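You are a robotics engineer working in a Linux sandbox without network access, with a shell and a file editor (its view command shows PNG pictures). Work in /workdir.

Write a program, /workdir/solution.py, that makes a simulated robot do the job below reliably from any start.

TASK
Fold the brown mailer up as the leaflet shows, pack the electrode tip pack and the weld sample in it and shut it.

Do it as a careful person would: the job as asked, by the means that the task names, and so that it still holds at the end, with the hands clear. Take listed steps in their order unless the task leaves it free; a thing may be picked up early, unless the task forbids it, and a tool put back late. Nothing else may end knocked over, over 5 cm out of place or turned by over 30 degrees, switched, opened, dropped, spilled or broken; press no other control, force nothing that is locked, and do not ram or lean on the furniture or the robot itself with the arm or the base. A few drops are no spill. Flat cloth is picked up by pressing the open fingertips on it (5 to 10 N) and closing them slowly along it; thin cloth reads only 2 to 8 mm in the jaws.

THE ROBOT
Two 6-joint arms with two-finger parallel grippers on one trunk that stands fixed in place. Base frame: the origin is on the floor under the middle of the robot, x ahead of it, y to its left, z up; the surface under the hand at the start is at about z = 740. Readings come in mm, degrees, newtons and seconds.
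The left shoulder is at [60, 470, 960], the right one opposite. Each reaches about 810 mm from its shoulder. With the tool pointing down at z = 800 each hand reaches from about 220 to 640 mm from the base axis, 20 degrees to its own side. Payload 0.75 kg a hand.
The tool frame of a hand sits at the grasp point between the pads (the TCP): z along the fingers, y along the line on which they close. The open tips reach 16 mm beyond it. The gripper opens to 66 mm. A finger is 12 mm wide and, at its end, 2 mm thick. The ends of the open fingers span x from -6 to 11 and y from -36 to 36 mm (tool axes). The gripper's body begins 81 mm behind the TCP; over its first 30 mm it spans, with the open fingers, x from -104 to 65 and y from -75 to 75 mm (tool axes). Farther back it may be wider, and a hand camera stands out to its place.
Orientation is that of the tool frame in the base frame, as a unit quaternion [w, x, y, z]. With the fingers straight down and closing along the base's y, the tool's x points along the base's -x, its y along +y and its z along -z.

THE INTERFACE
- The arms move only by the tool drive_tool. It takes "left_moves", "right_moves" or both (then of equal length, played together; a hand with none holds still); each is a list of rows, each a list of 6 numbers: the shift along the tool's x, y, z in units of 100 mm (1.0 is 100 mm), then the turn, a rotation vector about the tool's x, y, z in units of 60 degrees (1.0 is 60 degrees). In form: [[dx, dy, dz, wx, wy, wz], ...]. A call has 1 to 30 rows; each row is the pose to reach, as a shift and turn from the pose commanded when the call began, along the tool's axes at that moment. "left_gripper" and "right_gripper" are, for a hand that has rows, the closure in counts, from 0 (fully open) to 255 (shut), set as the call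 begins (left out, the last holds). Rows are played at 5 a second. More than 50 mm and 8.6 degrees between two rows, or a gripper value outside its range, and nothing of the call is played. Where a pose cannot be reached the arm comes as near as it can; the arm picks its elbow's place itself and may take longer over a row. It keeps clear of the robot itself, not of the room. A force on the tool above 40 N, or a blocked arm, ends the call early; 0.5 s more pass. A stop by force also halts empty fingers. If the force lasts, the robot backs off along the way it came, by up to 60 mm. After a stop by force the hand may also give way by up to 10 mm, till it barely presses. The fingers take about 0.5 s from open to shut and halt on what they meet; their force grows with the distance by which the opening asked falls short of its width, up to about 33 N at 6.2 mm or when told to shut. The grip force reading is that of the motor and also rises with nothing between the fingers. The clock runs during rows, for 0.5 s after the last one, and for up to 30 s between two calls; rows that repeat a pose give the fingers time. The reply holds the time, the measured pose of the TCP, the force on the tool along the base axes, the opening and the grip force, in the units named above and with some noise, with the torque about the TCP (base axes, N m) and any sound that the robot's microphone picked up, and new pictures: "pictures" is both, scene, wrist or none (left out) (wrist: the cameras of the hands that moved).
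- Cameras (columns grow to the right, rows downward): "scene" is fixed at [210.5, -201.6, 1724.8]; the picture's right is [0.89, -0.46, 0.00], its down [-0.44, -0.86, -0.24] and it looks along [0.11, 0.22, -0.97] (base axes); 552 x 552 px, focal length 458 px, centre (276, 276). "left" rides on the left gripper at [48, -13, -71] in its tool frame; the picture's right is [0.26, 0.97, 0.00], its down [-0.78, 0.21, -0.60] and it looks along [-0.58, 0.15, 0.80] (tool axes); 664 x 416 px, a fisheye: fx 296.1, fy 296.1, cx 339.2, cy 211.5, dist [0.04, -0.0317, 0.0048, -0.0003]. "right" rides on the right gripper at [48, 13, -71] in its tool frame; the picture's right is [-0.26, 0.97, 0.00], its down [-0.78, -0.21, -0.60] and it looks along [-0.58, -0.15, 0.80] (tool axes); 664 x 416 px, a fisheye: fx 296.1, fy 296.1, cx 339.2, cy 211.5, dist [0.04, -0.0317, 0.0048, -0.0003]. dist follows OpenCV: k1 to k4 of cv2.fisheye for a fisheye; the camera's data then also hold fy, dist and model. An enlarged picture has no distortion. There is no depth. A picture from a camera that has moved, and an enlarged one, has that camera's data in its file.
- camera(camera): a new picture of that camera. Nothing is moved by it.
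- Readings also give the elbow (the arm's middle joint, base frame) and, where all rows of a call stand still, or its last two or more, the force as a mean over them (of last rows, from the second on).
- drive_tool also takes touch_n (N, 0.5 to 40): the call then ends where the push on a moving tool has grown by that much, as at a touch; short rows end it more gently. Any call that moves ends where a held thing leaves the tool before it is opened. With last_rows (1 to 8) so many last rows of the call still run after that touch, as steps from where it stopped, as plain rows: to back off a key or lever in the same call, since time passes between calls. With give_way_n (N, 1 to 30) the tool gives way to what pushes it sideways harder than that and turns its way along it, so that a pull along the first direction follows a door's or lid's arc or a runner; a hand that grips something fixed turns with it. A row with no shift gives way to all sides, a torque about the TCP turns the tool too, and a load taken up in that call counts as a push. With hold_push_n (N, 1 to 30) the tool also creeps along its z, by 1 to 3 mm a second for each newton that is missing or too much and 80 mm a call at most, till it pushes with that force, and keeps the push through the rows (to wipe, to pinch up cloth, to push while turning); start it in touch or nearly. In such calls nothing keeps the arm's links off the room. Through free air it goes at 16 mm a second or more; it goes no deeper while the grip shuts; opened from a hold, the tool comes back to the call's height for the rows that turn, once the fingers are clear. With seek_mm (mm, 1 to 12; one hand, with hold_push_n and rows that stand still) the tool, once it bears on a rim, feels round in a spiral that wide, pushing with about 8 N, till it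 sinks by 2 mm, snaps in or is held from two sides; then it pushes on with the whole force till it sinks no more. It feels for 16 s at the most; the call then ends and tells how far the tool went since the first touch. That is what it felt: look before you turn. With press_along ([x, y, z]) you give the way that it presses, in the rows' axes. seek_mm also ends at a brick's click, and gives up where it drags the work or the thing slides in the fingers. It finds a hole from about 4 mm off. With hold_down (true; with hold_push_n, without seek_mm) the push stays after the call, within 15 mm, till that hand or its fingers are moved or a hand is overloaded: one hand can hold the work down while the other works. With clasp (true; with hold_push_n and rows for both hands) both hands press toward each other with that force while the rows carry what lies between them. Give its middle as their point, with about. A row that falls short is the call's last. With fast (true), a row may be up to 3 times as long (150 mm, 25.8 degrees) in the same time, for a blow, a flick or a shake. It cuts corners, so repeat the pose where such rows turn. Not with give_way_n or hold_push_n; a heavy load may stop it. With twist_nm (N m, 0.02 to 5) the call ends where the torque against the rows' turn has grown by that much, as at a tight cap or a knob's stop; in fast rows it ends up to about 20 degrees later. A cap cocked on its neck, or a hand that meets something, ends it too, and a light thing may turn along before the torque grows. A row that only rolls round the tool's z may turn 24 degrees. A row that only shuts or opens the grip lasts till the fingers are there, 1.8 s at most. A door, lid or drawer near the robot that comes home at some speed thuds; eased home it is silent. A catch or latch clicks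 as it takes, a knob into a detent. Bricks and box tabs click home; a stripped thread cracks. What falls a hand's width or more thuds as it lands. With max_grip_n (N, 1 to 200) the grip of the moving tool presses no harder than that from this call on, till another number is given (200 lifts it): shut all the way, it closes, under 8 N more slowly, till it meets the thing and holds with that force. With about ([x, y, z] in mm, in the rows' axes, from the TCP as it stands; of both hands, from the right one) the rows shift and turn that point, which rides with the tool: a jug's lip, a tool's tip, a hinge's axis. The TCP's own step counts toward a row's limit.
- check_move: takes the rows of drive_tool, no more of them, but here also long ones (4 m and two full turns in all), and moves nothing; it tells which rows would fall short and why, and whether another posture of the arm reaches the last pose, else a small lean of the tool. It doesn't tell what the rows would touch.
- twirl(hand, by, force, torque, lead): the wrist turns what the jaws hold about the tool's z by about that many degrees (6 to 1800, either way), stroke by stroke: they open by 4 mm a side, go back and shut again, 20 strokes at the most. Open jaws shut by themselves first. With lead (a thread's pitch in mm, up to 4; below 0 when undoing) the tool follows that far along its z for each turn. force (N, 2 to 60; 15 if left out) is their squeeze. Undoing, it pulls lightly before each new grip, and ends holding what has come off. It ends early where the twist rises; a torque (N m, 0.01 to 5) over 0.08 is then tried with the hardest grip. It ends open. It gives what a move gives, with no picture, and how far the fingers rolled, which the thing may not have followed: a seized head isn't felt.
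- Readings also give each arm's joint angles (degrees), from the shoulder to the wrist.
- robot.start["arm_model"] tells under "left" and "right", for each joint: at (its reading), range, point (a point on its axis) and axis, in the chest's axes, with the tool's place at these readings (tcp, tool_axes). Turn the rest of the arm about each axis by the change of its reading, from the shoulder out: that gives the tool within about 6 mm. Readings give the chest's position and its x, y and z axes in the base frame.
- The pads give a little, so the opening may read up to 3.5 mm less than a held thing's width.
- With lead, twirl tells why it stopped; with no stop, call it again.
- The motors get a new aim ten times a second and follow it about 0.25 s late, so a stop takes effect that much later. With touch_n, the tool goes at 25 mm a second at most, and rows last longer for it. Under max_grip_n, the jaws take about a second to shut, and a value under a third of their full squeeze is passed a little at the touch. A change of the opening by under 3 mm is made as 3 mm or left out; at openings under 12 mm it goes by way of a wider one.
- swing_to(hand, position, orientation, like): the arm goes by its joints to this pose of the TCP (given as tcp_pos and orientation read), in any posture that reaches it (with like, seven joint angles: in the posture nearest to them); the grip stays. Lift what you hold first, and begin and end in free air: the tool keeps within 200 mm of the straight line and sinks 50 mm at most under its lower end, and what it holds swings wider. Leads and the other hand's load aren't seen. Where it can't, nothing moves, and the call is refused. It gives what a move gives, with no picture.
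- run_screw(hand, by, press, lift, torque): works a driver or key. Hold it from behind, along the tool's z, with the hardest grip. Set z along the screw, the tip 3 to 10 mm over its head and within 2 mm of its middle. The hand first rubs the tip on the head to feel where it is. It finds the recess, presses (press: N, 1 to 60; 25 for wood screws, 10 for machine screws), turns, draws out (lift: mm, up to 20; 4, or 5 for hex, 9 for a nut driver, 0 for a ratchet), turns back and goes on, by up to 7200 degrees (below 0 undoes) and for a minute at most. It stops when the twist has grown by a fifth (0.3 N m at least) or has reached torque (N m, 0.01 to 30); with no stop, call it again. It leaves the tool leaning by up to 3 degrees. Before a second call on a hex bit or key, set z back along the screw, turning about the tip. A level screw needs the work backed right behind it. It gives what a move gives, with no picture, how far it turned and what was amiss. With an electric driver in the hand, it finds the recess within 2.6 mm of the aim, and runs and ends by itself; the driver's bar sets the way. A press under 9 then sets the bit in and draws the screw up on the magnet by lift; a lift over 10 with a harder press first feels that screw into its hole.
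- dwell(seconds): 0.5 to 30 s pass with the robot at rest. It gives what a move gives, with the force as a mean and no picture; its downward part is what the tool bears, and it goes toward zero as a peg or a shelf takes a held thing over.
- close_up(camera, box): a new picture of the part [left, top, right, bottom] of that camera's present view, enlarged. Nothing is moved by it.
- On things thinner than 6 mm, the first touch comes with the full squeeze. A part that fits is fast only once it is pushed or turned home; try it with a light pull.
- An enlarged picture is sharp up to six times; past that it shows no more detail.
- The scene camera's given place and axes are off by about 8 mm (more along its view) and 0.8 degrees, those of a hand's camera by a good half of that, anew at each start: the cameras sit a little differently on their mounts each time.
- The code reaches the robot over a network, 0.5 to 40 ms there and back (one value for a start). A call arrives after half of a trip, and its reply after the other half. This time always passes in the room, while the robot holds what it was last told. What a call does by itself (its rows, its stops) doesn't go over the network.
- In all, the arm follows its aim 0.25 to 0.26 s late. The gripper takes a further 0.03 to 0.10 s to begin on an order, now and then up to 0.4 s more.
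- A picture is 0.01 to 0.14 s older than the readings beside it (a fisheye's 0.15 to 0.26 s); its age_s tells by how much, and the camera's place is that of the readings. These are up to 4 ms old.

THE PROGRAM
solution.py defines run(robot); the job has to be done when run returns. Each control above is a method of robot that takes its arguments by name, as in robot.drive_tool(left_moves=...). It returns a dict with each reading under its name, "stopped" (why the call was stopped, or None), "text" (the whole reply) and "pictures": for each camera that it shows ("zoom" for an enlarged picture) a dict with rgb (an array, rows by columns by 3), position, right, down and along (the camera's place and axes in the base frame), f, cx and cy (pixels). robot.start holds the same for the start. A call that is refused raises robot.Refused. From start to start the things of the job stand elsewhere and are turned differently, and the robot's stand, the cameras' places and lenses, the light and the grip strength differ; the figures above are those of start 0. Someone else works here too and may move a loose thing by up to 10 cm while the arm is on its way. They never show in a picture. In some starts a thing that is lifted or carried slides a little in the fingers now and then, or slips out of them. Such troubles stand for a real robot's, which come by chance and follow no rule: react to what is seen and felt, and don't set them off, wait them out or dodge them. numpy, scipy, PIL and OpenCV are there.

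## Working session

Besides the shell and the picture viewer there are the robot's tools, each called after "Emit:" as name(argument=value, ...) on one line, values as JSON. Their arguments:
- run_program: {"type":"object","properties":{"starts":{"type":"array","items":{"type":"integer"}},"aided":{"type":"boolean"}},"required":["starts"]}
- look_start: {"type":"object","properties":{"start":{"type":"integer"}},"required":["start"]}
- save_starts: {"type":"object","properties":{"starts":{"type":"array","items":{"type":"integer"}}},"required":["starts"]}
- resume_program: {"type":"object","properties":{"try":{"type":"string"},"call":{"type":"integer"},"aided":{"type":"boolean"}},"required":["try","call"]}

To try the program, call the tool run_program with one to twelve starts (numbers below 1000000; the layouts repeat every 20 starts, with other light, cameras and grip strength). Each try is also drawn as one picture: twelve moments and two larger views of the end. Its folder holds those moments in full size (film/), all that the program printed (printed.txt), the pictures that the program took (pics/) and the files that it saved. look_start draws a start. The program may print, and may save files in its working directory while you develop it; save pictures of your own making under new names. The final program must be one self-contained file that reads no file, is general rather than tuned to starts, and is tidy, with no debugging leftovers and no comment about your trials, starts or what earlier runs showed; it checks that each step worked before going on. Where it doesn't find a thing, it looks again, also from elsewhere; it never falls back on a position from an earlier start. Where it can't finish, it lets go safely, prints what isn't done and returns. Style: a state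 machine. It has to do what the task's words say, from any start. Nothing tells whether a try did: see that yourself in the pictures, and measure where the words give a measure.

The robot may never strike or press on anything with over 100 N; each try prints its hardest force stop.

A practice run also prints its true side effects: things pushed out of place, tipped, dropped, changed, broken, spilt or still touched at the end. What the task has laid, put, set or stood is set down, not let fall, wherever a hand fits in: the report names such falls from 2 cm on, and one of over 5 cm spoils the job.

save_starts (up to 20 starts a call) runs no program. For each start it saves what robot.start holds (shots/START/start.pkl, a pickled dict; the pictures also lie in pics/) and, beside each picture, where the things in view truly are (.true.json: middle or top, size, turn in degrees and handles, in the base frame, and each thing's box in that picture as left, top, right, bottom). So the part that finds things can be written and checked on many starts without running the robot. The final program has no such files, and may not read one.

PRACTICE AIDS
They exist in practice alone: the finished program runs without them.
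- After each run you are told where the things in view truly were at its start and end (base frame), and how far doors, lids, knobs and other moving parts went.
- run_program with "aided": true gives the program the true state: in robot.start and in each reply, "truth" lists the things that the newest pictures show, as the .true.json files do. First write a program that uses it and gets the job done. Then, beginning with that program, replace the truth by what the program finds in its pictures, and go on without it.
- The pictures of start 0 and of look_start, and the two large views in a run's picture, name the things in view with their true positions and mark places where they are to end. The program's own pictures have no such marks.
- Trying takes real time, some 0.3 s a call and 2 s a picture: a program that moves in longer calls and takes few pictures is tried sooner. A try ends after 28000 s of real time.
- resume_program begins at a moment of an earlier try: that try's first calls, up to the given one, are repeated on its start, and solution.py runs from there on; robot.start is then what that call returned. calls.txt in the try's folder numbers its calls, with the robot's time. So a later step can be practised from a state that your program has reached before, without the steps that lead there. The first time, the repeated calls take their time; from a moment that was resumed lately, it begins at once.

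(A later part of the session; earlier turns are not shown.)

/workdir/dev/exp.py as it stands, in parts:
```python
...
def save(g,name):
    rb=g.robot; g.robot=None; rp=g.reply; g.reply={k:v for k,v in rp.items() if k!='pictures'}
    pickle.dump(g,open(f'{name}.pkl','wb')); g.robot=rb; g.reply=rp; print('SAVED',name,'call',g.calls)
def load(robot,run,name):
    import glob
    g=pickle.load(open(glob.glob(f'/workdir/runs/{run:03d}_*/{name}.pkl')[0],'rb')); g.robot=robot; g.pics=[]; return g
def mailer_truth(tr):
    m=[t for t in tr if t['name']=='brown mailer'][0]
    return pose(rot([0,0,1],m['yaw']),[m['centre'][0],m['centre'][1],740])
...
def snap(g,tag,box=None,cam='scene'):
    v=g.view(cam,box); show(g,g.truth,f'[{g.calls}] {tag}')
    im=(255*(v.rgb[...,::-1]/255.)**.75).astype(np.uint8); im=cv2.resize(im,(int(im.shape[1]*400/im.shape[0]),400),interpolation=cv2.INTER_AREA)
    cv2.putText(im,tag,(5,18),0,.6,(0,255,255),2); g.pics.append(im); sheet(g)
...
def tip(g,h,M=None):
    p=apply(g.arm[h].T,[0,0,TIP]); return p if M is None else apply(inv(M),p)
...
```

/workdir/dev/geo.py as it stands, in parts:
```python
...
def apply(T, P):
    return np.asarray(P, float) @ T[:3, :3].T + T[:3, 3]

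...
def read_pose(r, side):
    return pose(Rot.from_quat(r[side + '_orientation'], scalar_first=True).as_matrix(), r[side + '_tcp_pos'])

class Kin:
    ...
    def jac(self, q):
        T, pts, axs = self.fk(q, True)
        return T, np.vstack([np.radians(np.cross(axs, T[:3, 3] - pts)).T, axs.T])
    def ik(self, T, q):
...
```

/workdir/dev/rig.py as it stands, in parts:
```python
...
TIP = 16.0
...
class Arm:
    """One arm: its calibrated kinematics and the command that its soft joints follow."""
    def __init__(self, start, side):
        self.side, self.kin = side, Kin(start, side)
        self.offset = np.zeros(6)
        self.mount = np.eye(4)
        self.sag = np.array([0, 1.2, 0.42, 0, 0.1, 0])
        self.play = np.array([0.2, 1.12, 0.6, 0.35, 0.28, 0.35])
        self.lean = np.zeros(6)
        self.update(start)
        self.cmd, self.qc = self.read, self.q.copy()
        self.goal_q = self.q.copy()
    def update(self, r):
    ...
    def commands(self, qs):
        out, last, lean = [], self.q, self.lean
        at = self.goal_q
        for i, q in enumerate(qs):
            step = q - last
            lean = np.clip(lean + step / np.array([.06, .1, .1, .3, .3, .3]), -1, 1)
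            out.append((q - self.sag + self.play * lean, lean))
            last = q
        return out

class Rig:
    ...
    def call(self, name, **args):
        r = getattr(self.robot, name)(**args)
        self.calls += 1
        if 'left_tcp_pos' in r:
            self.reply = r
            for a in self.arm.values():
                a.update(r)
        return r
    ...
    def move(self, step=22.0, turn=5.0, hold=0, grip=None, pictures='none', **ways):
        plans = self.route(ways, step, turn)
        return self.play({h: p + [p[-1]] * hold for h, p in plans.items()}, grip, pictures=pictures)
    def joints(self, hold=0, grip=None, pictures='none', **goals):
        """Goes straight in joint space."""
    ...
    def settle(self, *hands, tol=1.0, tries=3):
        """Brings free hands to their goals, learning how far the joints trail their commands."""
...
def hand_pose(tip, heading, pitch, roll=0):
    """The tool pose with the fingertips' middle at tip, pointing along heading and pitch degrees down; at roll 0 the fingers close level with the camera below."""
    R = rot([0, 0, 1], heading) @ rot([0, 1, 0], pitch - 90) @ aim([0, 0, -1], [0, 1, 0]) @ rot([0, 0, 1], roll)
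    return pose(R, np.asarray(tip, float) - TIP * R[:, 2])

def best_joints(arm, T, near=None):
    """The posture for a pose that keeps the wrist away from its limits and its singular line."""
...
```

Emit:
run_program(starts=[1], aided=true)

```text
start 1: the program crashed; ended at 75 s after 31 calls; force stops 1, the hardest at 40 N; side effects: lab mailer is still touched; lab mailer left inner is still touched; picture: runs/006_start1/film.png
truly, at the start (base frame, mm): brown mailer middle [335.0, -42.0, 741.0], turned -93.0 degrees; electrode tip pack middle [312.0, -290.0, 748.0], turned -22.0 degrees; brown mailer inside top [339.0, -42.0, 743.0], turned -93.0 degrees; weld sample middle [484.0, 195.0, 748.0], turned 118.0 degrees; brown mailer right back ear middle [404.0, -145.0, 741.0], turned to 0.0 degrees (shut 90.0, open 0.0); brown mailer right inner wall middle [327.0, -218.0, 741.0], turned to -0.0 degrees (shut 90.0, open 0.0); brown mailer right wall top middle [328.0, -187.0, 741.0], turned to -0.0 degrees (shut 90.0, open 0.0); brown mailer right lid wing middle [480.0, -142.0, 741.0], turned to 0.0 degrees (shut 90.0, open 0.0); brown mailer right outer wall middle [330.0, -154.0, 741.0], turned to -0.0 degrees (shut 90.0, open 0.0); brown mailer back wall middle [411.0, -45.0, 741.0], turned to -0.0 degrees (shut 90.0, open 0.0); brown mailer lid middle [484.0, -49.0, 741.0], turned to -0.0 degrees (shut 90.0, open 0.0); brown mailer right front ear middle [257.0, -138.0, 741.0], turned to -0.0 degrees (shut 90.0, open 0.0); brown mailer tuck flap middle [554.0, -52.0, 741.0], turned to -0.0 degrees (shut 90.0, open 0.0); brown mailer left front ear middle [266.0, 61.0, 741.0], turned to -0.0 degrees (shut 90.0, open 0.0);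 brown mailer left outer wall middle [340.0, 71.0, 741.0], turned to -0.0 degrees (shut 90.0, open 0.0); brown mailer left wall top middle [342.0, 103.0, 741.0], turned to -0.0 degrees (shut 90.0, open 0.0)
truly, at the end (base frame, mm): brown mailer middle [340.0, -35.0, 741.0], turned -93.0 degrees; electrode tip pack middle [312.0, -290.0, 748.0], turned -22.0 degrees; brown mailer inside top [344.0, -35.0, 743.0], turned -93.0 degrees; weld sample middle [484.0, 195.0, 748.0], turned 118.0 degrees; brown mailer left inner wall middle [349.0, 141.0, 742.0], turned to -0.3 degrees (shut 90.0, open 0.0); brown mailer left wall top middle [347.0, 110.0, 742.0], turned to -0.1 degrees (shut 90.0, open 0.0); brown mailer right outer wall middle [334.0, -147.0, 742.0], turned to 0.0 degrees (shut 90.0, open 0.0); brown mailer left outer wall middle [345.0, 77.0, 742.0], turned to 0.4 degrees (shut 90.0, open 0.0); brown mailer back wall middle [415.0, -39.0, 742.0], turned to 0.0 degrees (shut 90.0, open 0.0); brown mailer front wall middle [265.0, -31.0, 742.0], turned to 0.1 degrees (shut 90.0, open 0.0); brown mailer right back ear middle [408.0, -139.0, 742.0], turned to 0.0 degrees (shut 90.0, open 0.0); brown mailer right front ear middle [261.0, -131.0, 742.0], turned to 0.0 degrees (shut 90.0, open 0.0); brown mailer left back ear middle [419.0, 61.0, 742.0], turned to 0.0 degrees (shut 90.0, open 0.0); brown mailer right wall top middle [332.0, -180.0, 742.0], turned to -0.0 degrees (shut 90.0, open 0.0); brown mailer left front ear middle [271.0, 69.0, 742.0], turned to 0.0 degrees (shut 90.0, open 0.0); brown mailer right inner wall middle [330.0, -211.0, 742.0], turned to -0.0 degrees (shut 90.0, open 0.0)
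truly, parts that move: brown mailer right back ear turns from 90 (shut) to 0 (open) degrees: 0 at the start, 0 to 0 on the way, 0 at the end; brown mailer right inner wall turns from 90 (shut) to 0 (open) degrees: -0 at the start, -0 to -0 on the way, -0 at the end; brown mailer right wall top turns from 90 (shut) to 0 (open) degrees: -0 at the start, -0 to -0 on the way, -0 at the end; brown mailer right lid wing turns from 90 (shut) to 0 (open) degrees: 0 at the start, 0 to 0 on the way, 0 at the end; brown mailer right outer wall turns from 90 (shut) to 0 (open) degrees: -0 at the start, -0 to 0.1 on the way, 0 at the end; brown mailer back wall turns from 90 (shut) to 0 (open) degrees: -0 at the start, -0 to -0 on the way, 0 at the end; brown mailer lid turns from 90 (shut) to 0 (open) degrees: -0 at the start, -0 to -0 on the way, -0 at the end; brown mailer right front ear turns from 90 (shut) to 0 (open) degrees: -0 at the start, -0 to -0 on the way, 0 at the end
left 309 0.19 [59.9 44.8 58.2 -0.3 77.1 60.2] [-0.5  0.1 -2.5]
left 331 0.18 [ 50.5  31.6  95.   29.1  30.  -72.1] [-0.4 -0.1 -1.8]
left 326 0.15 [ 67.3  38.3  82.6 -26.4  44.9  -6.2] [-0.1 -1.1 -0.7]
left 304 0.19 [53.6 33.3 84.2 16.1 47.9 54.6] [-1.7  1.8 -2.9]
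left 299 0.12 [ 44.3  35.   86.9  29.7  55.6 -32. ] [-0.5  1.3 -2.5]
left [ 0.5  0.4 -0.6 -1.1  0.4  0.7 -0.2 -0.1 -0.  -5.2  3.8 -2.4] 0.324506078902697
right 316 0.12 [55.  30.5 83.6  0.  65.9 55.1] [-1.   2.6 -0.1]
right 322 0.15 [ 42.4  22.5 111.   40.8  27.7 -91.1] [ 0.3 -0.4  1. ]
right 327 0.17 [ 62.8  26.5 104.6 -31.   33.8  -3.4] [-0.   1.  -0.4]
right 297 0.11 [ 46.7  22.8 101.7  20.8  42.4  43.2] [1.6 1.3 1.5]
right 299 0.13 [ 36.1  26.8 101.8  31.8  53.6 -43.7] [-0.1 -0.5 -1.2]
right [-0.3  0.4 -0.5  0.2  1.2  3.3 -0.2 -0.2  0.1 -9.7  3.4 15.3] 0.5551134013273026
SAVED cal call 14
[29.6 -1.1  9.7]
[30.6  0.4  9.3]
3 [28.6  2.   6.4] [-6.7 -8.   9.1]
-3 [26.3  3.1  6.1] [-1.3 -4.  15.7]
-9 [24.1  4.3  6. ] [-4.8 -7.5 21.7]
-15 [22.7  4.9  5.9] [ -7.7 -12.   29. ]
SAVED held call 24
[-215.    25.4    9.4]
-215 3 [-215.2   23.2    2.2] [-5.1  5.   4.6] [22.4  5.2  5.9]
-215 -2 [-213.1   25.1    1. ] [-9.4  8.2 14.3] [22.3  5.3  5.8]
-208 -2 [-211.1   26.8    1.1] [-10.9  14.5  13.7] [22.2  5.4  5.8]
-203 -2 [-210.4   27.4    0.9] [-19.3  25.4  21.8] [22.4  5.8  5.6]
Traceback (most recent call last):
  File "solution.py", line 21, in run
    g.move(left=low(x,25,z),step=4,hold=1); print(x,z,lt(),L.force,tip(g,'right',M))
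    ~~~~~~^^^^^^^^^^^^^^^^^^^^^^^^^^^^^^^^
  File "/workdir/dev/rig.py", line 106, in move
    return self.play({h: p + [p[-1]] * hold for h, p in plans.items()}, grip, pictures=pictures)
           ~~~~~~~~~^^^^^^^^^^^^^^^^^^^^^^^^^^^^^^^^^^^^^^^^^^^^^^^^^^^^^^^^^^^^^^^^^^^^^^^^^^^^
  File "/workdir/dev/rig.py", line 86, in play
    raise Trouble('the move was cut short: ' + ' '.join(l for l in r['text'].split('\n') if 'stopped' in l or 'reach' in l))
rig.Trouble: the move was cut short: stopped in row 2 (left hand): the force on the tool passed its limit at 40 N (the readings are from after the stop); the commanded pose is now the measured one
```

```bash
cd /workdir/dev; cat > an6.py <<'E'
from geo import *
import pickle,sys
np.set_printoptions(precision=2,suppress=True,linewidth=200)
st=pickle.load(open('../shots/7/start.pkl','rb'))
L=pickle.load(open('../runs/004_start7/log.pkl','rb'))
for h in ['left','right']:
    k=Kin(st,h); E=[];Tq=[]
    for e in L[2:]:
        r=e['r']; q=np.array(r[h+'_joint angles'])[Kin.USED]
        qc,err=k.ik(e['cmd'][h],q); qm,_=k.ik(read_pose(r,h),q)
        T,J=k.jac(qm); F=np.array(r[h+'_wrist_force']); t=np.array(r[h+'_wrist_torque'])
        tau=np.degrees(J[:3]).T@F/1000+J[3:].T@t
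        E.append(qm-qc);Tq.append(tau)
    E=np.array(E);Tq=np.array(Tq)
    for j in range(6):
        a,b=np.polyfit(E[:,j],Tq[:,j],1); print(h,j,'K Nm/deg %.2f zero at %.2f'%(a,-b/a),'corr %.2f'%np.corrcoef(E[:,j],Tq[:,j])[0,1], 'err range',np.percentile(E[:,j],[5,95]))
E
python3 an6.py
```

```text
left 0 K Nm/deg 1.06 zero at -0.07 corr 0.40 err range [-0.26  0.26]
left 1 K Nm/deg 0.52 zero at -0.19 corr 0.41 err range [-0.    2.44]
left 2 K Nm/deg 5.25 zero at 0.27 corr 0.90 err range [-0.31  1.14]
left 3 K Nm/deg 0.03 zero at 2.08 corr 0.06 err range [-0.5   0.75]
left 4 K Nm/deg -1.67 zero at 0.14 corr -0.31 err range [-0.37  0.51]
left 5 K Nm/deg -0.05 zero at -0.11 corr -0.40 err range [-0.64  0.6 ]
right 0 K Nm/deg 1.59 zero at -0.03 corr 0.47 err range [-0.29  0.27]
right 1 K Nm/deg 0.25 zero at -0.27 corr 0.31 err range [0.08 2.36]
right 2 K Nm/deg 4.73 zero at 0.26 corr 0.93 err range [-0.54  1.04]
right 3 K Nm/deg -0.10 zero at -0.44 corr -0.25 err range [-0.84  0.47]
right 4 K Nm/deg -2.46 zero at 0.06 corr -0.57 err range [-0.56  0.53]
right 5 K Nm/deg -0.02 zero at 0.02 corr -0.28 err range [-0.51  0.94]
```

```bash
cd /workdir/dev; cat >> exp.py <<'E'
def logq(g,h):
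    a=g.arm[h]; r=g.reply
    if not hasattr(g,'ql'): g.ql=[]
    g.ql.append((h,a.q.copy(),a.qc.copy(),a.force.copy(),np.array(r[h+'_wrist_torque']),a.kin.jac(a.q)[1])); pickle.dump(g.ql,open('ql.pkl','wb'))
E
cat > ../solution.py <<'E'
import sys; sys.path.insert(0,'/workdir/dev')
from exp import *
def run(robot):
    g=load(robot,6,'cal'); M=g.M
    B=[160,200,460,500]
    W=lambda x,y,z: apply(M,[x,y,z])
    R=g.arm['right']; L=g.arm['left']
    g.joints(right=best_joints(R,hand_pose(W(30,0,60),90,60,0)),left=best_joints(L,hand_pose(W(-215,25,90),-93,60,90)),grip={'right':0,'left':66})
    g.move(right=hand_pose(W(30,0,10),90,60,0))
    for x,y,z in ((30,0,3),(33,-2,-3),(33,-2,-9),(36,-2,-9),(33,2,-9),(30,-2,-9),(33,-6,-9),(33,-2,-14),(33,-2,-6)):
        g.move(right=hand_pose(W(x,y,z),90,60,0),hold=2); print(z,tip(g,'right',M),R.force); logq(g,'right')
    snap(g,'held',B); M=g.M=mailer_truth(g.truth)
    save(g,'held')
    def low(x,y,z,pitch=60):
        T=hand_pose(W(x,y,z),-93,pitch,90); s=np.sign(T[2,1]); T[:3,3]+=T[:3,1]*s*33; return T
    def lt():
        T=L.T; s=np.sign(T[2,1]); return apply(inv(M),apply(T,[0,-s*33,TIP]))
    g.move(left=low(-210,25,10)); g.settle('left'); print(lt())
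    for x,z in ((-210,3),(-210,0),(-206,0),(-203,0),(-201,1)):
        g.move(left=low(x,25,z),step=4,hold=2); print(x,z,lt(),L.force,tip(g,'right',M)); logq(g,'left')
    snap(g,'push',cam='left')
    for x,z in ((-200,6),(-198,14),(-192,24),(-181,36),(-164,46)):
        g.move(left=low(x,25,z),step=4,hold=2); print(x,z,lt(),L.force); logq(g,'left')
        snap(g,f'{x} {z}',B)
    save(g,'end')
E
```

```text
(no output)
```

Emit:
resume_program(try="006_start1", call=14, aided=true)

```text
start 1: the program ran to its end; ended at 89 s after 32 calls; force stops 0; side effects: lab mailer is still touched; picture: runs/007_start1/film.png
truly, at the start (base frame, mm): brown mailer middle [335.0, -42.0, 741.0], turned -93.0 degrees; electrode tip pack middle [312.0, -290.0, 748.0], turned -22.0 degrees; brown mailer inside top [339.0, -42.0, 743.0], turned -93.0 degrees; weld sample middle [484.0, 195.0, 748.0], turned 118.0 degrees; brown mailer right back ear middle [404.0, -145.0, 741.0], turned to 0.0 degrees (shut 90.0, open 0.0); brown mailer right inner wall middle [327.0, -218.0, 741.0], turned to -0.0 degrees (shut 90.0, open 0.0); brown mailer right wall top middle [328.0, -187.0, 741.0], turned to -0.0 degrees (shut 90.0, open 0.0); brown mailer right lid wing middle [480.0, -142.0, 741.0], turned to 0.0 degrees (shut 90.0, open 0.0); brown mailer right outer wall middle [330.0, -154.0, 741.0], turned to -0.0 degrees (shut 90.0, open 0.0); brown mailer back wall middle [411.0, -45.0, 741.0], turned to -0.0 degrees (shut 90.0, open 0.0); brown mailer lid middle [484.0, -49.0, 741.0], turned to -0.0 degrees (shut 90.0, open 0.0); brown mailer right front ear middle [257.0, -138.0, 741.0], turned to -0.0 degrees (shut 90.0, open 0.0); brown mailer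 tuck flap middle [554.0, -52.0, 741.0], turned to -0.0 degrees (shut 90.0, open 0.0); brown mailer left front ear middle [266.0, 61.0, 741.0], turned to -0.0 degrees (shut 90.0, open 0.0); brown mailer left outer wall middle [340.0, 71.0, 741.0], turned to -0.0 degrees (shut 90.0, open 0.0); brown mailer left wall top middle [342.0, 103.0, 741.0], turned to -0.0 degrees (shut 90.0, open 0.0)
truly, at the end (base frame, mm): brown mailer middle [339.0, -40.0, 741.0], turned -93.0 degrees; electrode tip pack middle [312.0, -290.0, 748.0], turned -22.0 degrees; brown mailer inside top [343.0, -40.0, 743.0], turned -93.0 degrees; weld sample middle [484.0, 195.0, 748.0], turned 118.0 degrees; brown mailer right outer wall middle [333.0, -152.0, 742.0], turned to 0.2 degrees (shut 90.0, open 0.0); brown mailer left wall top middle [346.0, 105.0, 742.0], turned to -0.0 degrees (shut 90.0, open 0.0); brown mailer left inner wall middle [347.0, 137.0, 742.0], turned to -0.0 degrees (shut 90.0, open 0.0); brown mailer left outer wall middle [344.0, 73.0, 742.0], turned to 0.1 degrees (shut 90.0, open 0.0); brown mailer back wall middle [414.0, -43.0, 741.0], turned to 0.0 degrees (shut 90.0, open 0.0); brown mailer front wall middle [264.0, -36.0, 742.0], turned to 0.1 degrees (shut 90.0, open 0.0); brown mailer right back ear middle [408.0, -143.0, 742.0], turned to 0.0 degrees (shut 90.0, open 0.0); brown mailer right front ear middle [260.0, -136.0, 742.0], turned to 0.0 degrees (shut 90.0, open 0.0); brown mailer left back ear middle [417.0, 57.0, 742.0], turned to 0.0 degrees (shut 90.0, open 0.0); brown mailer right wall top middle [332.0, -184.0, 742.0], turned to -0.0 degrees (shut 90.0, open 0.0); brown mailer left front ear middle [270.0, 64.0, 742.0], turned to 0.0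 degrees (shut 90.0, open 0.0); brown mailer right inner wall middle [330.0, -216.0, 742.0], turned to -0.0 degrees (shut 90.0, open 0.0)
truly, parts that move: brown mailer right back ear turns from 90 (shut) to 0 (open) degrees: 0 at the start, 0 to 0 on the way, 0 at the end; brown mailer right inner wall turns from 90 (shut) to 0 (open) degrees: -0 at the start, -0 to -0 on the way, -0 at the end; brown mailer right wall top turns from 90 (shut) to 0 (open) degrees: -0 at the start, -0 to -0 on the way, -0 at the end; brown mailer right lid wing turns from 90 (shut) to 0 (open) degrees: 0 at the start, 0 to 0 on the way, 0 at the end; brown mailer right outer wall turns from 90 (shut) to 0 (open) degrees: -0 at the start, -0 to 0.2 on the way, 0.2 at the end; brown mailer back wall turns from 90 (shut) to 0 (open) degrees: -0 at the start, -0 to -0 on the way, 0 at the end; brown mailer lid turns from 90 (shut) to 0 (open) degrees: -0 at the start, -0 to -0 on the way, 0 at the end; brown mailer right front ear turns from 90 (shut) to 0 (open) degrees: -0 at the start, -0 to -0 on the way, 0 at the end
3 [27.5  2.6  6.3] [-5.9 -5.7  7.4]
-3 [26.3  3.4  6.2] [ 4.2  5.  13.3]
-9 [26.4  3.4  6.1] [-2.5 -2.7 20.1]
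-9 [26.4  3.4  6.1] [ 1.3  2.4 19.9]
-9 [24.3  6.6  6.1] [-11.2 -10.4  20.6]
-9 [23.8  6.9  6. ] [ 0.7 -4.9 22.3]
-9 [23.9  6.7  6.1] [10.6  8.  13.3]
-14 [24.1  6.7  6.1] [-0.4  0.9 18. ]
-6 [25.5  5.4  6.2] [ 4.9  6.3 11.2]
[27] held M=[340.0, -38.0, 741.0],-93.0,0
SAVED held call 27
[-209.9   25.2   10.2]
-210 3 [-210.3   24.9    2.5] [ 0.2 -0.4  3.7] [30.3  0.3  6.2]
-210 0 [-210.2   25.8    1.1] [ 3.6  1.8 10.2] [30.6  0.2  6. ]
-206 0 [-206.3   26.6    1.1] [-7.5  9.1  8.6] [30.7 -0.   6. ]
-203 0 [-205.5   26.6    1.4] [-7.8 10.2  8.8] [30.8 -0.   6. ]
-201 1 [-204.1   26.8    1.1] [-6.8  9.5  8.6] [30.9 -0.1  6. ]
[36] push M=[339.0, -39.0, 741.0],-93.0,0
-200 6 [-199.3   25.4    6.9] [ 0.  1. -6.]
[38] -200 6 M=[339.0, -39.0, 741.0],-93.0,0
-198 14 [-198.4   24.3   13.9] [-1.3  1.6 -6.6]
[40] -198 14 M=[339.0, -39.0, 741.0],-93.0,0
-192 24 [-192.    24.2   25. ] [-1.7  1.5 -7. ]
[42] -192 24 M=[339.0, -39.0, 741.0],-93.0,0
-181 36 [-181.5   24.3   36.7] [-1.8  1.5 -6.5]
[44] -181 36 M=[339.0, -40.0, 741.0],-93.0,0
-164 46 [-164.2   24.1   45.4] [-8.2  7.4  2.2]
[46] -164 46 M=[339.0, -40.0, 741.0],-93.0,0
SAVED end call 46
```

View /workdir/view/a.png

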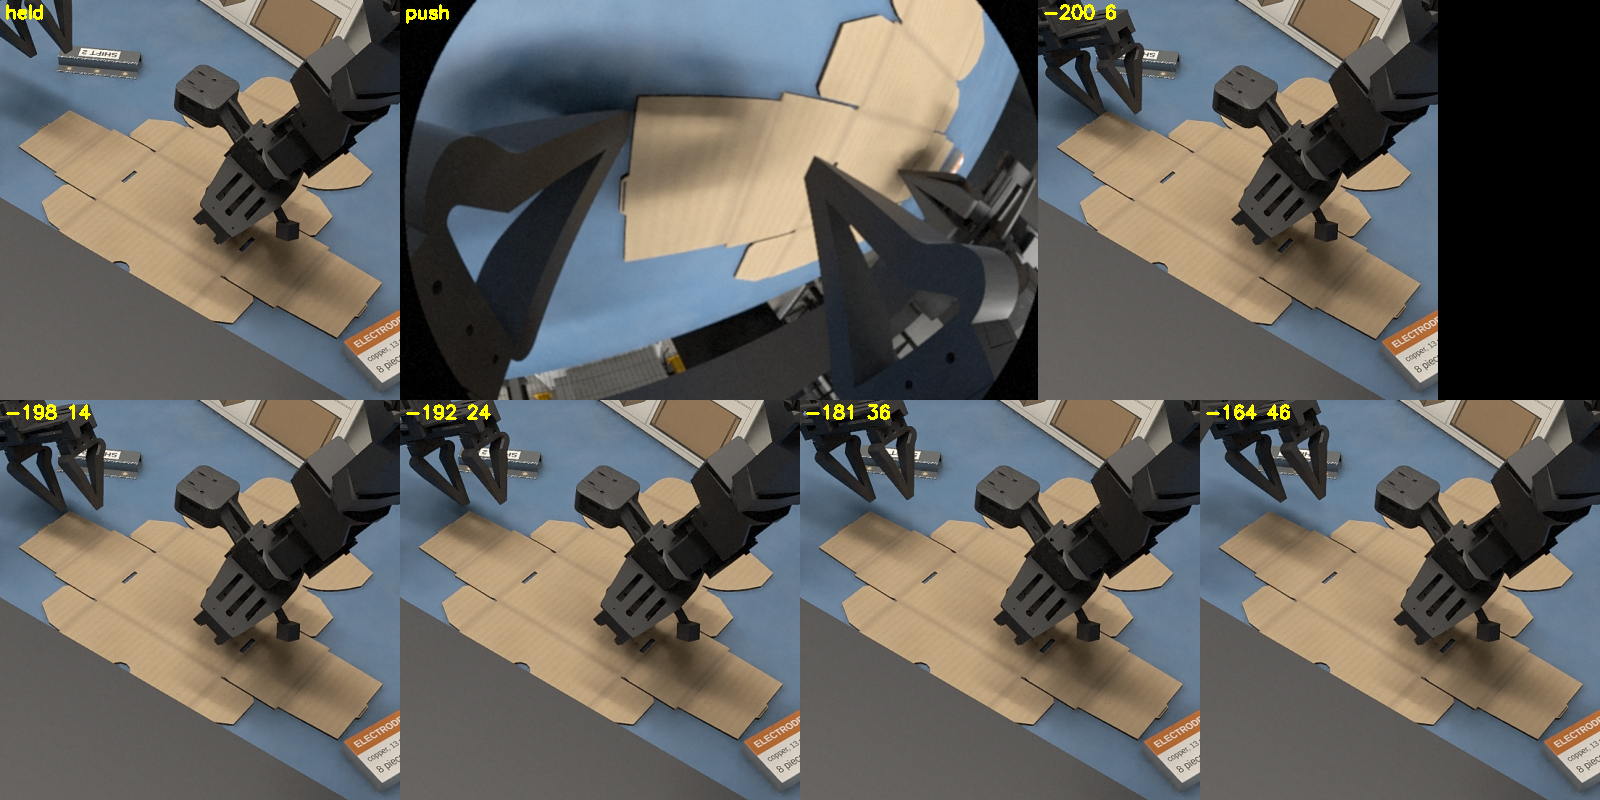

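```bash
cd /workdir/dev; cat > an6.py <<'E'
from geo import *
import pickle,sys
np.set_printoptions(precision=2,suppress=True,linewidth=200)
Q=pickle.load(open('../runs/007_start1/ql.pkl','rb'))
for h,q,qc,F,t,J in Q:
    print(h[0],'err',q-qc,'tau',np.degrees(J[:3]).T@F/1000+J[3:].T@t,'t',t)
E
python3 an6.py
```

```text
r err [ 0.31 -0.21  0.82 -0.36 -0.09  0.33] tau [ 0.9  -1.7   1.67 -0.18  1.4  -0.04] t [-0.05  0.24  0.18]
r err [ 0.22 -0.67 -0.54  1.58 -0.07 -1.05] tau [-0.08 -7.47 -5.96  0.8  -0.29 -0.05] t [0.02 0.24 0.21]
r err [ 0.22 -1.6  -0.33  0.6   0.2   0.02] tau [ 0.34 -8.63 -3.46  0.54  0.81  0.01] t [-0.07  0.22  0.12]
r err [ 0.43 -1.34 -0.81  0.63  0.15  0.11] tau [ 0.3  -9.86 -6.06  0.91  0.28 -0.01] t [0.01 0.24 0.16]
r err [ 0.32 -1.31  0.16 -0.38  0.38  0.89] tau [ 1.53 -6.71  1.06  0.02  2.22  0.02] t [-0.13  0.11  0.04]
r err [-0.54 -1.39 -0.76 -0.31  0.4   0.73] tau [-1.51 -9.85 -4.28  0.63  0.24  0.08] t [0.02 0.36 0.12]
r err [-0.55 -1.07 -1.36  0.09 -0.02  0.52] tau [-1.77 -8.99 -8.85  1.05 -1.55 -0.07] t [0.09 0.13 0.17]
r err [ 0.09 -2.1  -0.52  0.26 -0.41  0.33] tau [ 0.25 -8.94 -5.07  0.74 -0.1  -0.02] t [ 0.01 -0.33 -0.18]
r err [ 0.03 -1.02 -0.64  1.81 -0.78 -1.21] tau [-0.43 -7.21 -6.45  0.98 -1.08  0.07] t [ 0.11 -0.29 -0.25]
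l err [ 0.    0.31 -0.31 -0.76 -0.62  0.47] tau [ 0.24 -1.53 -0.84  0.16 -0.34 -0.05] t [-0.01  0.2  -0.18]
l err [-0.36  0.02 -0.26 -0.51 -0.27  0.67] tau [-1.57 -4.44 -2.77  0.17  0.38 -0.03] t [ 0.46  0.16 -0.14]
l err [-0.46  0.08  0.53  0.08 -0.26  0.11] tau [-0.34 -1.4   2.93 -0.65 -1.56  0.03] t [ 0.21  0.21 -0.1 ]
l err [-0.56 -0.15  0.76 -0.12 -0.14  0.32] tau [-0.7  -1.36  3.2  -0.63 -1.58  0.11] t [ 0.17  0.23 -0.01]
l err [-0.63  0.1   0.61 -0.35 -0.23  0.29] tau [-0.74 -1.55  2.69 -0.61 -1.39  0.03] t [ 0.13  0.16 -0.06]
l err [-0.12  2.32  0.29 -0.24 -0.11  0.21] tau [-0.29  2.88  1.78 -0.39  0.03  0.04] t [-0.01  0.13 -0.03]
l err [-0.23  2.39  0.45 -0.02 -0.06 -0.44] tau [-0.26  3.08  2.21 -0.46  0.2   0.05] t [ 0.   -0.24  0.2 ]
l err [-0.14  2.19  0.68 -0.06  0.09 -0.19] tau [ 0.07  3.39  2.54 -0.58 -0.08 -0.05] t [-0.01 -0.16  0.04]
l err [-0.12  2.16  0.82 -0.05  0.35 -0.14] tau [ 0.02  3.19  2.47 -0.47 -0.12  0.03] t [-0.05 -0.16  0.13]
l err [-0.09  0.39  0.65 -0.07  0.27  0.04] tau [ 0.51  0.33  3.37 -0.47 -1.49  0.05] t [-0.06 -0.21  0.18]
```

```bash
cd /workdir/dev; python3 - <<'E'
s=open('rig.py').read()
s=s.replace("""        at = self.goal_q
        for i, q in enumerate(qs):
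            step = q - last
            lean = np.clip(lean + step / np.array([.06, .1, .1, .3, .3, .3]), -1, 1)
            out.append((q - self.sag + self.play * lean, lean))
""","""        for q in qs:
            lean = np.clip(lean + (q - last) / np.array([.06, .1, .1, .3, .3, .3]), -1, 1)
            wind = np.zeros(6)
            if self.push is not None:
                wind = np.degrees(self.kin.jac(q)[1][:3]).T @ self.push / 1000 / self.STIFFNESS
            out.append((q - self.sag + self.play * lean + wind, lean))
""")
s=s.replace('''follow."""
    def __init__(self, start, side):''','''follow."""
    STIFFNESS = np.array([2.5, 4.6, 4.2, 0.7, 2.0, 0.3])
    push = None
    def __init__(self, start, side):''')
open('rig.py','w').write(s)
E
cat > ../solution.py <<'E'
import sys; sys.path.insert(0,'/workdir/dev')
from exp import *
def run(robot):
    g=load(robot,6,'cal'); M=g.M
    B=[160,200,460,500]
    W=lambda x,y,z: apply(M,[x,y,z])
    R=g.arm['right']; L=g.arm['left']
    g.joints(right=best_joints(R,hand_pose(W(0,0,60),90,60,0)),left=best_joints(L,hand_pose(W(-215,25,90),-93,60,90)),grip={'right':0,'left':66})
    g.move(right=hand_pose(W(0,0,12),90,60,0))
    g.move(right=hand_pose(W(0,0,5),90,60,0),step=3,hold=1);print(tip(g,'right',M),R.force)
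    R.push=np.array([0,0,-20.]); g.move(right=R.goal,hold=2); print(tip(g,'right',M),R.force)
    snap(g,'held',B); M=g.M=mailer_truth(g.truth)
    save(g,'held')
    def low(x,y,z):
        T=hand_pose(W(x,y,z),-93,pitch,90); s=np.sign(T[2,1]); T[:3,3]+=T[:3,1]*s*33; return T
    def lt():
        T=L.T; s=np.sign(T[2,1]); return apply(inv(M),apply(T,[0,-s*33,TIP]))
    for pitch,dx in ((82,1.5),(82,4),(70,2),(40,2)):
        print('pitch',pitch,dx)
        g.move(left=low(-211,25,30)); g.move(left=low(-211,25,8))
        for x,z in ((-211,-1),(-204.6+dx,-1),(-204.6+dx,2),(-204.6+dx,6),(-204+dx,12)):
            g.move(left=low(x,25,z),step=1.5,hold=1); print(x,z,lt(),L.force,tip(g,'right',M))
            if z in (2,12): snap(g,f'{pitch} {dx} {z}',cam='left')
        g.move(left=low(-215,25,30))
    save(g,'end')
E
```

```text
(no output)
```

Emit:
resume_program(try="006_start1", call=14, aided=true)

```text
start 1: the program ran to its end; ended at 108 s after 46 calls; force stops 0; side effects: lab mailer is still touched; picture: runs/008_start1/film.png
truly, at the start (base frame, mm): brown mailer middle [335.0, -42.0, 741.0], turned -93.0 degrees; electrode tip pack middle [312.0, -290.0, 748.0], turned -22.0 degrees; brown mailer inside top [339.0, -42.0, 743.0], turned -93.0 degrees; weld sample middle [484.0, 195.0, 748.0], turned 118.0 degrees; brown mailer right back ear middle [404.0, -145.0, 741.0], turned to 0.0 degrees (shut 90.0, open 0.0); brown mailer right inner wall middle [327.0, -218.0, 741.0], turned to -0.0 degrees (shut 90.0, open 0.0); brown mailer right wall top middle [328.0, -187.0, 741.0], turned to -0.0 degrees (shut 90.0, open 0.0); brown mailer right lid wing middle [480.0, -142.0, 741.0], turned to 0.0 degrees (shut 90.0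, open 0.0); brown mailer right outer wall middle [330.0, -154.0, 741.0], turned to -0.0 degrees (shut 90.0, open 0.0); brown mailer back wall middle [411.0, -45.0, 741.0], turned to -0.0 degrees (shut 90.0, open 0.0); brown mailer lid middle [484.0, -49.0, 741.0], turned to -0.0 degrees (shut 90.0, open 0.0); brown mailer right front ear middle [257.0, -138.0, 741.0], turned to -0.0 degrees (shut 90.0, open 0.0); brown mailer tuck flap middle [554.0, -52.0, 741.0], turned to -0.0 degrees (shut 90.0, open 0.0); brown mailer left front ear middle [266.0, 61.0, 741.0], turned to -0.0 degrees (shut 90.0, open 0.0); brown mailer left outer wall middle [340.0, 71.0, 741.0], turned to -0.0 degrees (shut 90.0, open 0.0); brown mailer left wall top middle [342.0, 103.0, 741.0], turned to -0.0 degrees (shut 90.0, open 0.0)
truly, at the end (base frame, mm): brown mailer middle [336.0, -42.0, 741.0], turned -93.0 degrees; electrode tip pack middle [312.0, -290.0, 748.0], turned -22.0 degrees; brown mailer inside top [340.0, -43.0, 743.0], turned -93.0 degrees; weld sample middle [484.0, 195.0, 748.0], turned 118.0 degrees; brown mailer left inner wall middle [344.0, 134.0, 743.0], turned to 1.1 degrees (shut 90.0, open 0.0); brown mailer back wall middle [411.0, -46.0, 741.0], turned to 0.0 degrees (shut 90.0, open 0.0); brown mailer front wall middle [260.0, -39.0, 741.0], turned to 0.0 degrees (shut 90.0, open 0.0); brown mailer left wall top middle [343.0, 102.0, 742.0], turned to 1.0 degrees (shut 90.0, open 0.0); brown mailer right outer wall middle [330.0, -155.0, 741.0], turned to 0.0 degrees (shut 90.0, open 0.0); brown mailer left outer wall middle [341.0, 70.0, 741.0], turned to 0.0 degrees (shut 90.0, open 0.0); brown mailer right back ear middle [404.0, -146.0, 741.0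], turned to 0.0 degrees (shut 90.0, open 0.0); brown mailer right front ear middle [257.0, -139.0, 742.0], turned to 0.0 degrees (shut 90.0, open 0.0); brown mailer left back ear middle [414.0, 54.0, 742.0], turned to 0.0 degrees (shut 90.0, open 0.0); brown mailer left front ear middle [267.0, 61.0, 742.0], turned to 0.0 degrees (shut 90.0, open 0.0); brown mailer right wall top middle [328.0, -187.0, 742.0], turned to -0.0 degrees (shut 90.0, open 0.0); brown mailer lid middle [485.0, -50.0, 742.0], turned to -0.0 degrees (shut 90.0, open 0.0)
truly, parts that move: brown mailer right back ear turns from 90 (shut) to 0 (open) degrees: 0 at the start, 0 to 0 on the way, 0 at the end; brown mailer right inner wall turns from 90 (shut) to 0 (open) degrees: -0 at the start, -0 to -0 on the way, -0 at the end; brown mailer right wall top turns from 90 (shut) to 0 (open) degrees: -0 at the start, -0 to -0 on the way, -0 at the end; brown mailer right lid wing turns from 90 (shut) to 0 (open) degrees: 0 at the start, 0 to 0 on the way, 0 at the end; brown mailer right outer wall turns from 90 (shut) to 0 (open) degrees: -0 at the start, -0 to -0 on the way, 0 at the end; brown mailer back wall turns from 90 (shut) to 0 (open) degrees: -0 at the start, -0 to -0 on the way, 0 at the end; brown mailer lid turns from 90 (shut) to 0 (open) degrees: -0 at the start, -0 to -0 on the way, -0 at the end; brown mailer right front ear turns from 90 (shut) to 0 (open) degrees: -0 at the start, -0 to -0 on the way, 0 at the end
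[-1.6  1.3  6.3] [-5.6 -8.6  6.1]
[-1.8  1.2  5.8] [ 4.6  5.6 20.9]
[20] held M=[336.0, -42.0, 741.0],-93.0,0
SAVED held call 20
pitch 82 1.5
-211 -1 [-211.8   24.4    0. ] [ 2.2 -2.7 10.4] [-1.6  0.2  5.7]
-203.1 -1 [-206.3   27.5   -0.1] [-7.6 11.2  6.8] [-1.6  0.2  5.7]
-203.1 2 [-203.4   25.5    1.9] [ 4.4 -3.  -7.7] [-1.6  0.1  5.8]
[26] 82 1.5 2 M=[336.0, -42.0, 741.0],-93.0,0
-203.1 6 [-204.3   22.7    4.7] [ 5.8 -5.1 -6.7] [-1.6  0.1  5.8]
-202.5 12 [-200.8   26.    12.3] [-0.7  0.  -6.8] [-1.5  0.1  5.8]
[29] 82 1.5 12 M=[336.0, -42.0, 741.0],-93.0,0
pitch 82 4
-211 -1 [-213.    23.1    0.1] [-6.7  4.5 11.4] [-1.4  0.1  5.7]
-200.6 -1 [-203.    27.    -0.1] [-8.9 13.2  6.6] [-1.4  0.1  5.7]
-200.6 2 [-203.    25.3    0.1] [10.9 -7.  -6. ] [-1.4  0.   5.8]
[36] 82 4 2 M=[336.0, -42.0, 741.0],-93.0,0 Louterwall=1
-200.6 6 [-203.2   23.     4.2] [ 5.  -2.1 -5.7] [-1.3  0.   5.8]
-200 12 [-202.4   22.8    9.5] [-2.5  5.5 -7.3] [-1.3  0.   5.7]
[39] 82 4 12 M=[336.0, -42.0, 741.0],-93.0,0 Linnerwall=2 Louterwall=3 Lwalltop=2
pitch 70 2
-211 -1 [-211.2   24.6    0.4] [-2.8  3.  11.7] [-1.2  0.1  5.7]
-202.6 -1 [-204.3   28.2    0.7] [-8.4 12.2  8.5] [-1.2  0.1  5.7]
-202.6 2 [-202.7   23.7    1.4] [ 9.8 -6.9 -5.8] [-1.2  0.   5.7]
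[46] 70 2 2 M=[336.0, -42.0, 741.0],-93.0,0 Linnerwall=1
-202.6 6 [-204.2   22.5    4.9] [ 2.9 -4.  -6.3] [-1.2  0.   5.8]
-202 12 [-201.2   26.3   13.1] [-1.4  2.2 -6.4] [-1.2  0.   5.8]
[49] 70 2 12 M=[336.0, -42.0, 741.0],-93.0,0 Linnerwall=1
pitch 40 2
-211 -1 [-209.    27.1    1.5] [-8.1  5.9  7.2] [-1.   0.1  5.6]
-202.6 -1 [-203.4   31.4    1.5] [-8.3  7.   6.8] [-1.   0.1  5.6]
-202.6 2 [-203.1   27.3    2.5] [ 8.5 -3.3 -9.3] [-1.  -0.   5.6]
[56] 40 2 2 M=[336.0, -42.0, 741.0],-93.0,0 Linnerwall=1
-202.6 6 [-203.3   24.8    5.4] [ 6.9 -3.1 -7.9] [-1.  -0.   5.7]
-202 12 [-201.9   25.5   12.6] [ 8.5 -3.3 -7.3] [-1.  -0.   5.7]
[59] 40 2 12 M=[336.0, -42.0, 741.0],-93.0,0 Linnerwall=2 Louterwall=5 Lwalltop=2
SAVED end call 60
```

View /workdir/view/a.png

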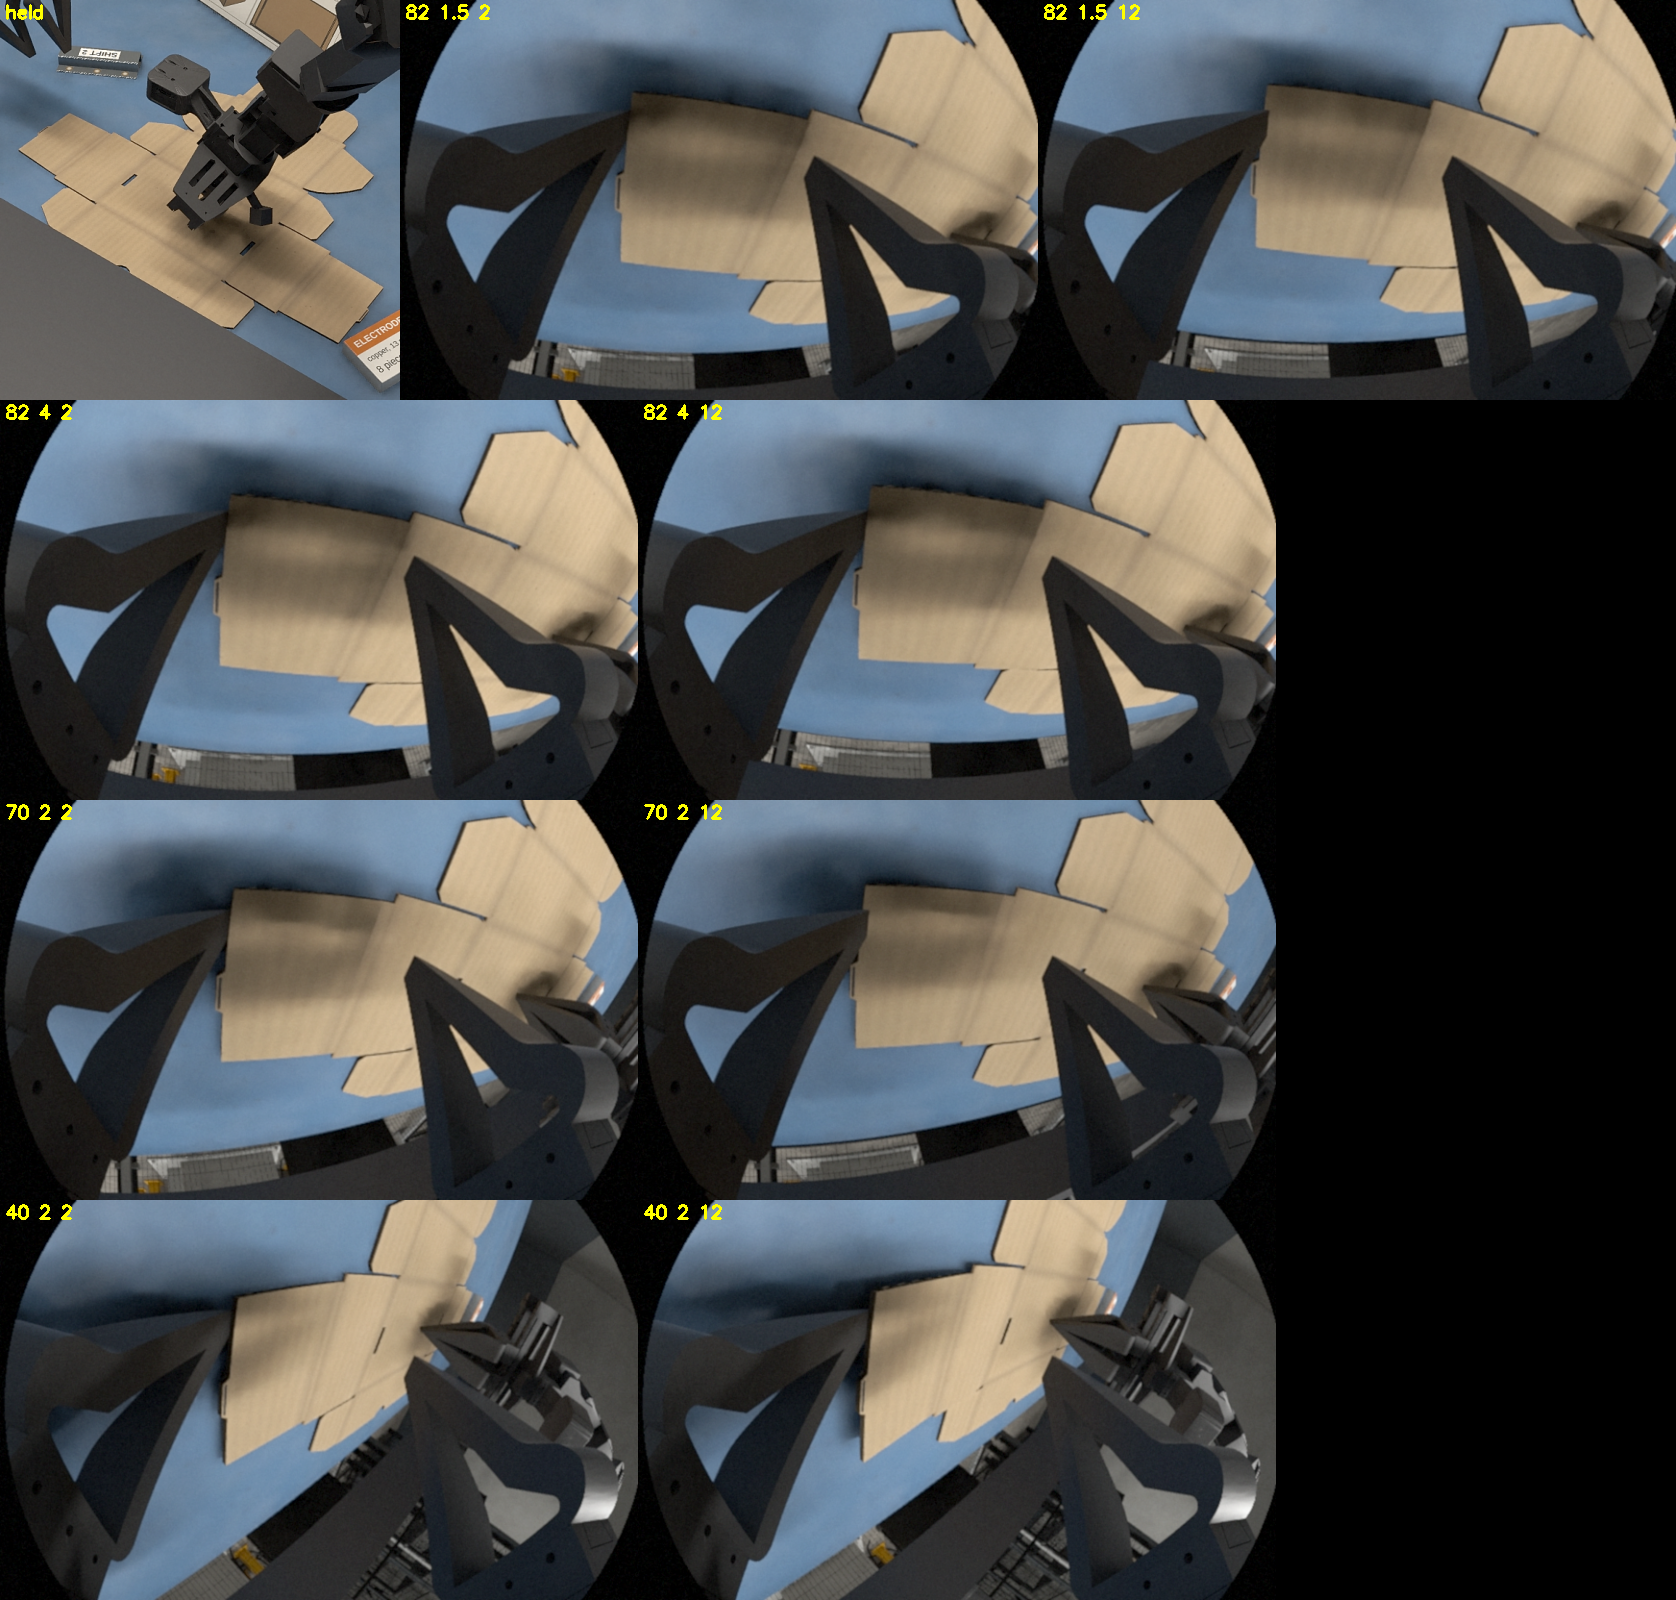

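```bash
cd /workdir/dev; cat > ../solution.py <<'E'
import sys; sys.path.insert(0,'/workdir/dev')
from exp import *
def run(robot):
    g=load(robot,6,'cal'); M=g.M
    B=[160,200,460,500]
    W=lambda x,y,z: apply(M,[x,y,z])
    R=g.arm['right']; L=g.arm['left']
    g.joints(right=best_joints(R,hand_pose(W(65,0,60),90,50,0)),left=best_joints(L,hand_pose(W(-215,25,90),-93,60,90)),grip={'right':0,'left':40})
    g.move(right=hand_pose(W(65,0,13),90,50,0))
    g.move(right=hand_pose(W(65,0,6),90,50,0),step=3,hold=1)
    R.push=np.array([0,0,-20.]); g.move(right=R.goal,hold=2); print(tip(g,'right',M),R.force)
    save(g,'held')
    def low(x,y,z,pitch=60):
        T=hand_pose(W(x,y,z),-93,pitch,90); s=np.sign(T[2,1]); T[:3,3]+=T[:3,1]*s*L.opening/2; return T
    def lt():
        T=L.T; s=np.sign(T[2,1]); return apply(inv(M),apply(T,[0,-s*L.opening/2,TIP]))
    g.move(left=[low(-211,25,30),low(-211,25,8)])
    g.move(left=[low(-211,25,-1),low(-205,25,-1)],step=3); print(lt(),L.force)
    L.push=M[:3,0]*6
    g.move(left=[low(-203,25,-1),low(-202,25,6),low(-200,25,15),low(-195,25,26),low(-180,25,34)],step=2); print(lt(),L.force)
    L.push=None
    snap(g,'lift',B)
    g.move(left=low(-225,25,15));snap(g,'release',B)
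    g.move(left=L.goal,grip={'left':0},hold=3)
    g.move(left=[low(-225,0,2,45),low(-205,0,2,45),low(-170,0,4,45)],step=8); snap(g,'under',B)
    def arc(a,r=42,pitch=45): return low(-83.2-r*np.cos(np.radians(a))-3*np.sin(np.radians(a)),0,1.3+r*np.sin(np.radians(a))-3*np.cos(np.radians(a)),pitch)
    g.move(left=[low(-140,0,12,45),arc(30)],step=8)
    for a in (60,90,110,130):
        g.move(left=[arc(b,pitch=50) for b in range(40,a+1,10)],step=8,hold=1); print(lt(),L.force); snap(g,f'at {a}',B)
        g.move(left=[arc(b,pitch=50) for b in range(a,20,-10)],step=12); snap(g,f'after {a}',B)
    g.call('dwell',seconds=20); snap(g,f'20 s later',B)
    save(g,'end')
E
```

```text
(no output)
```

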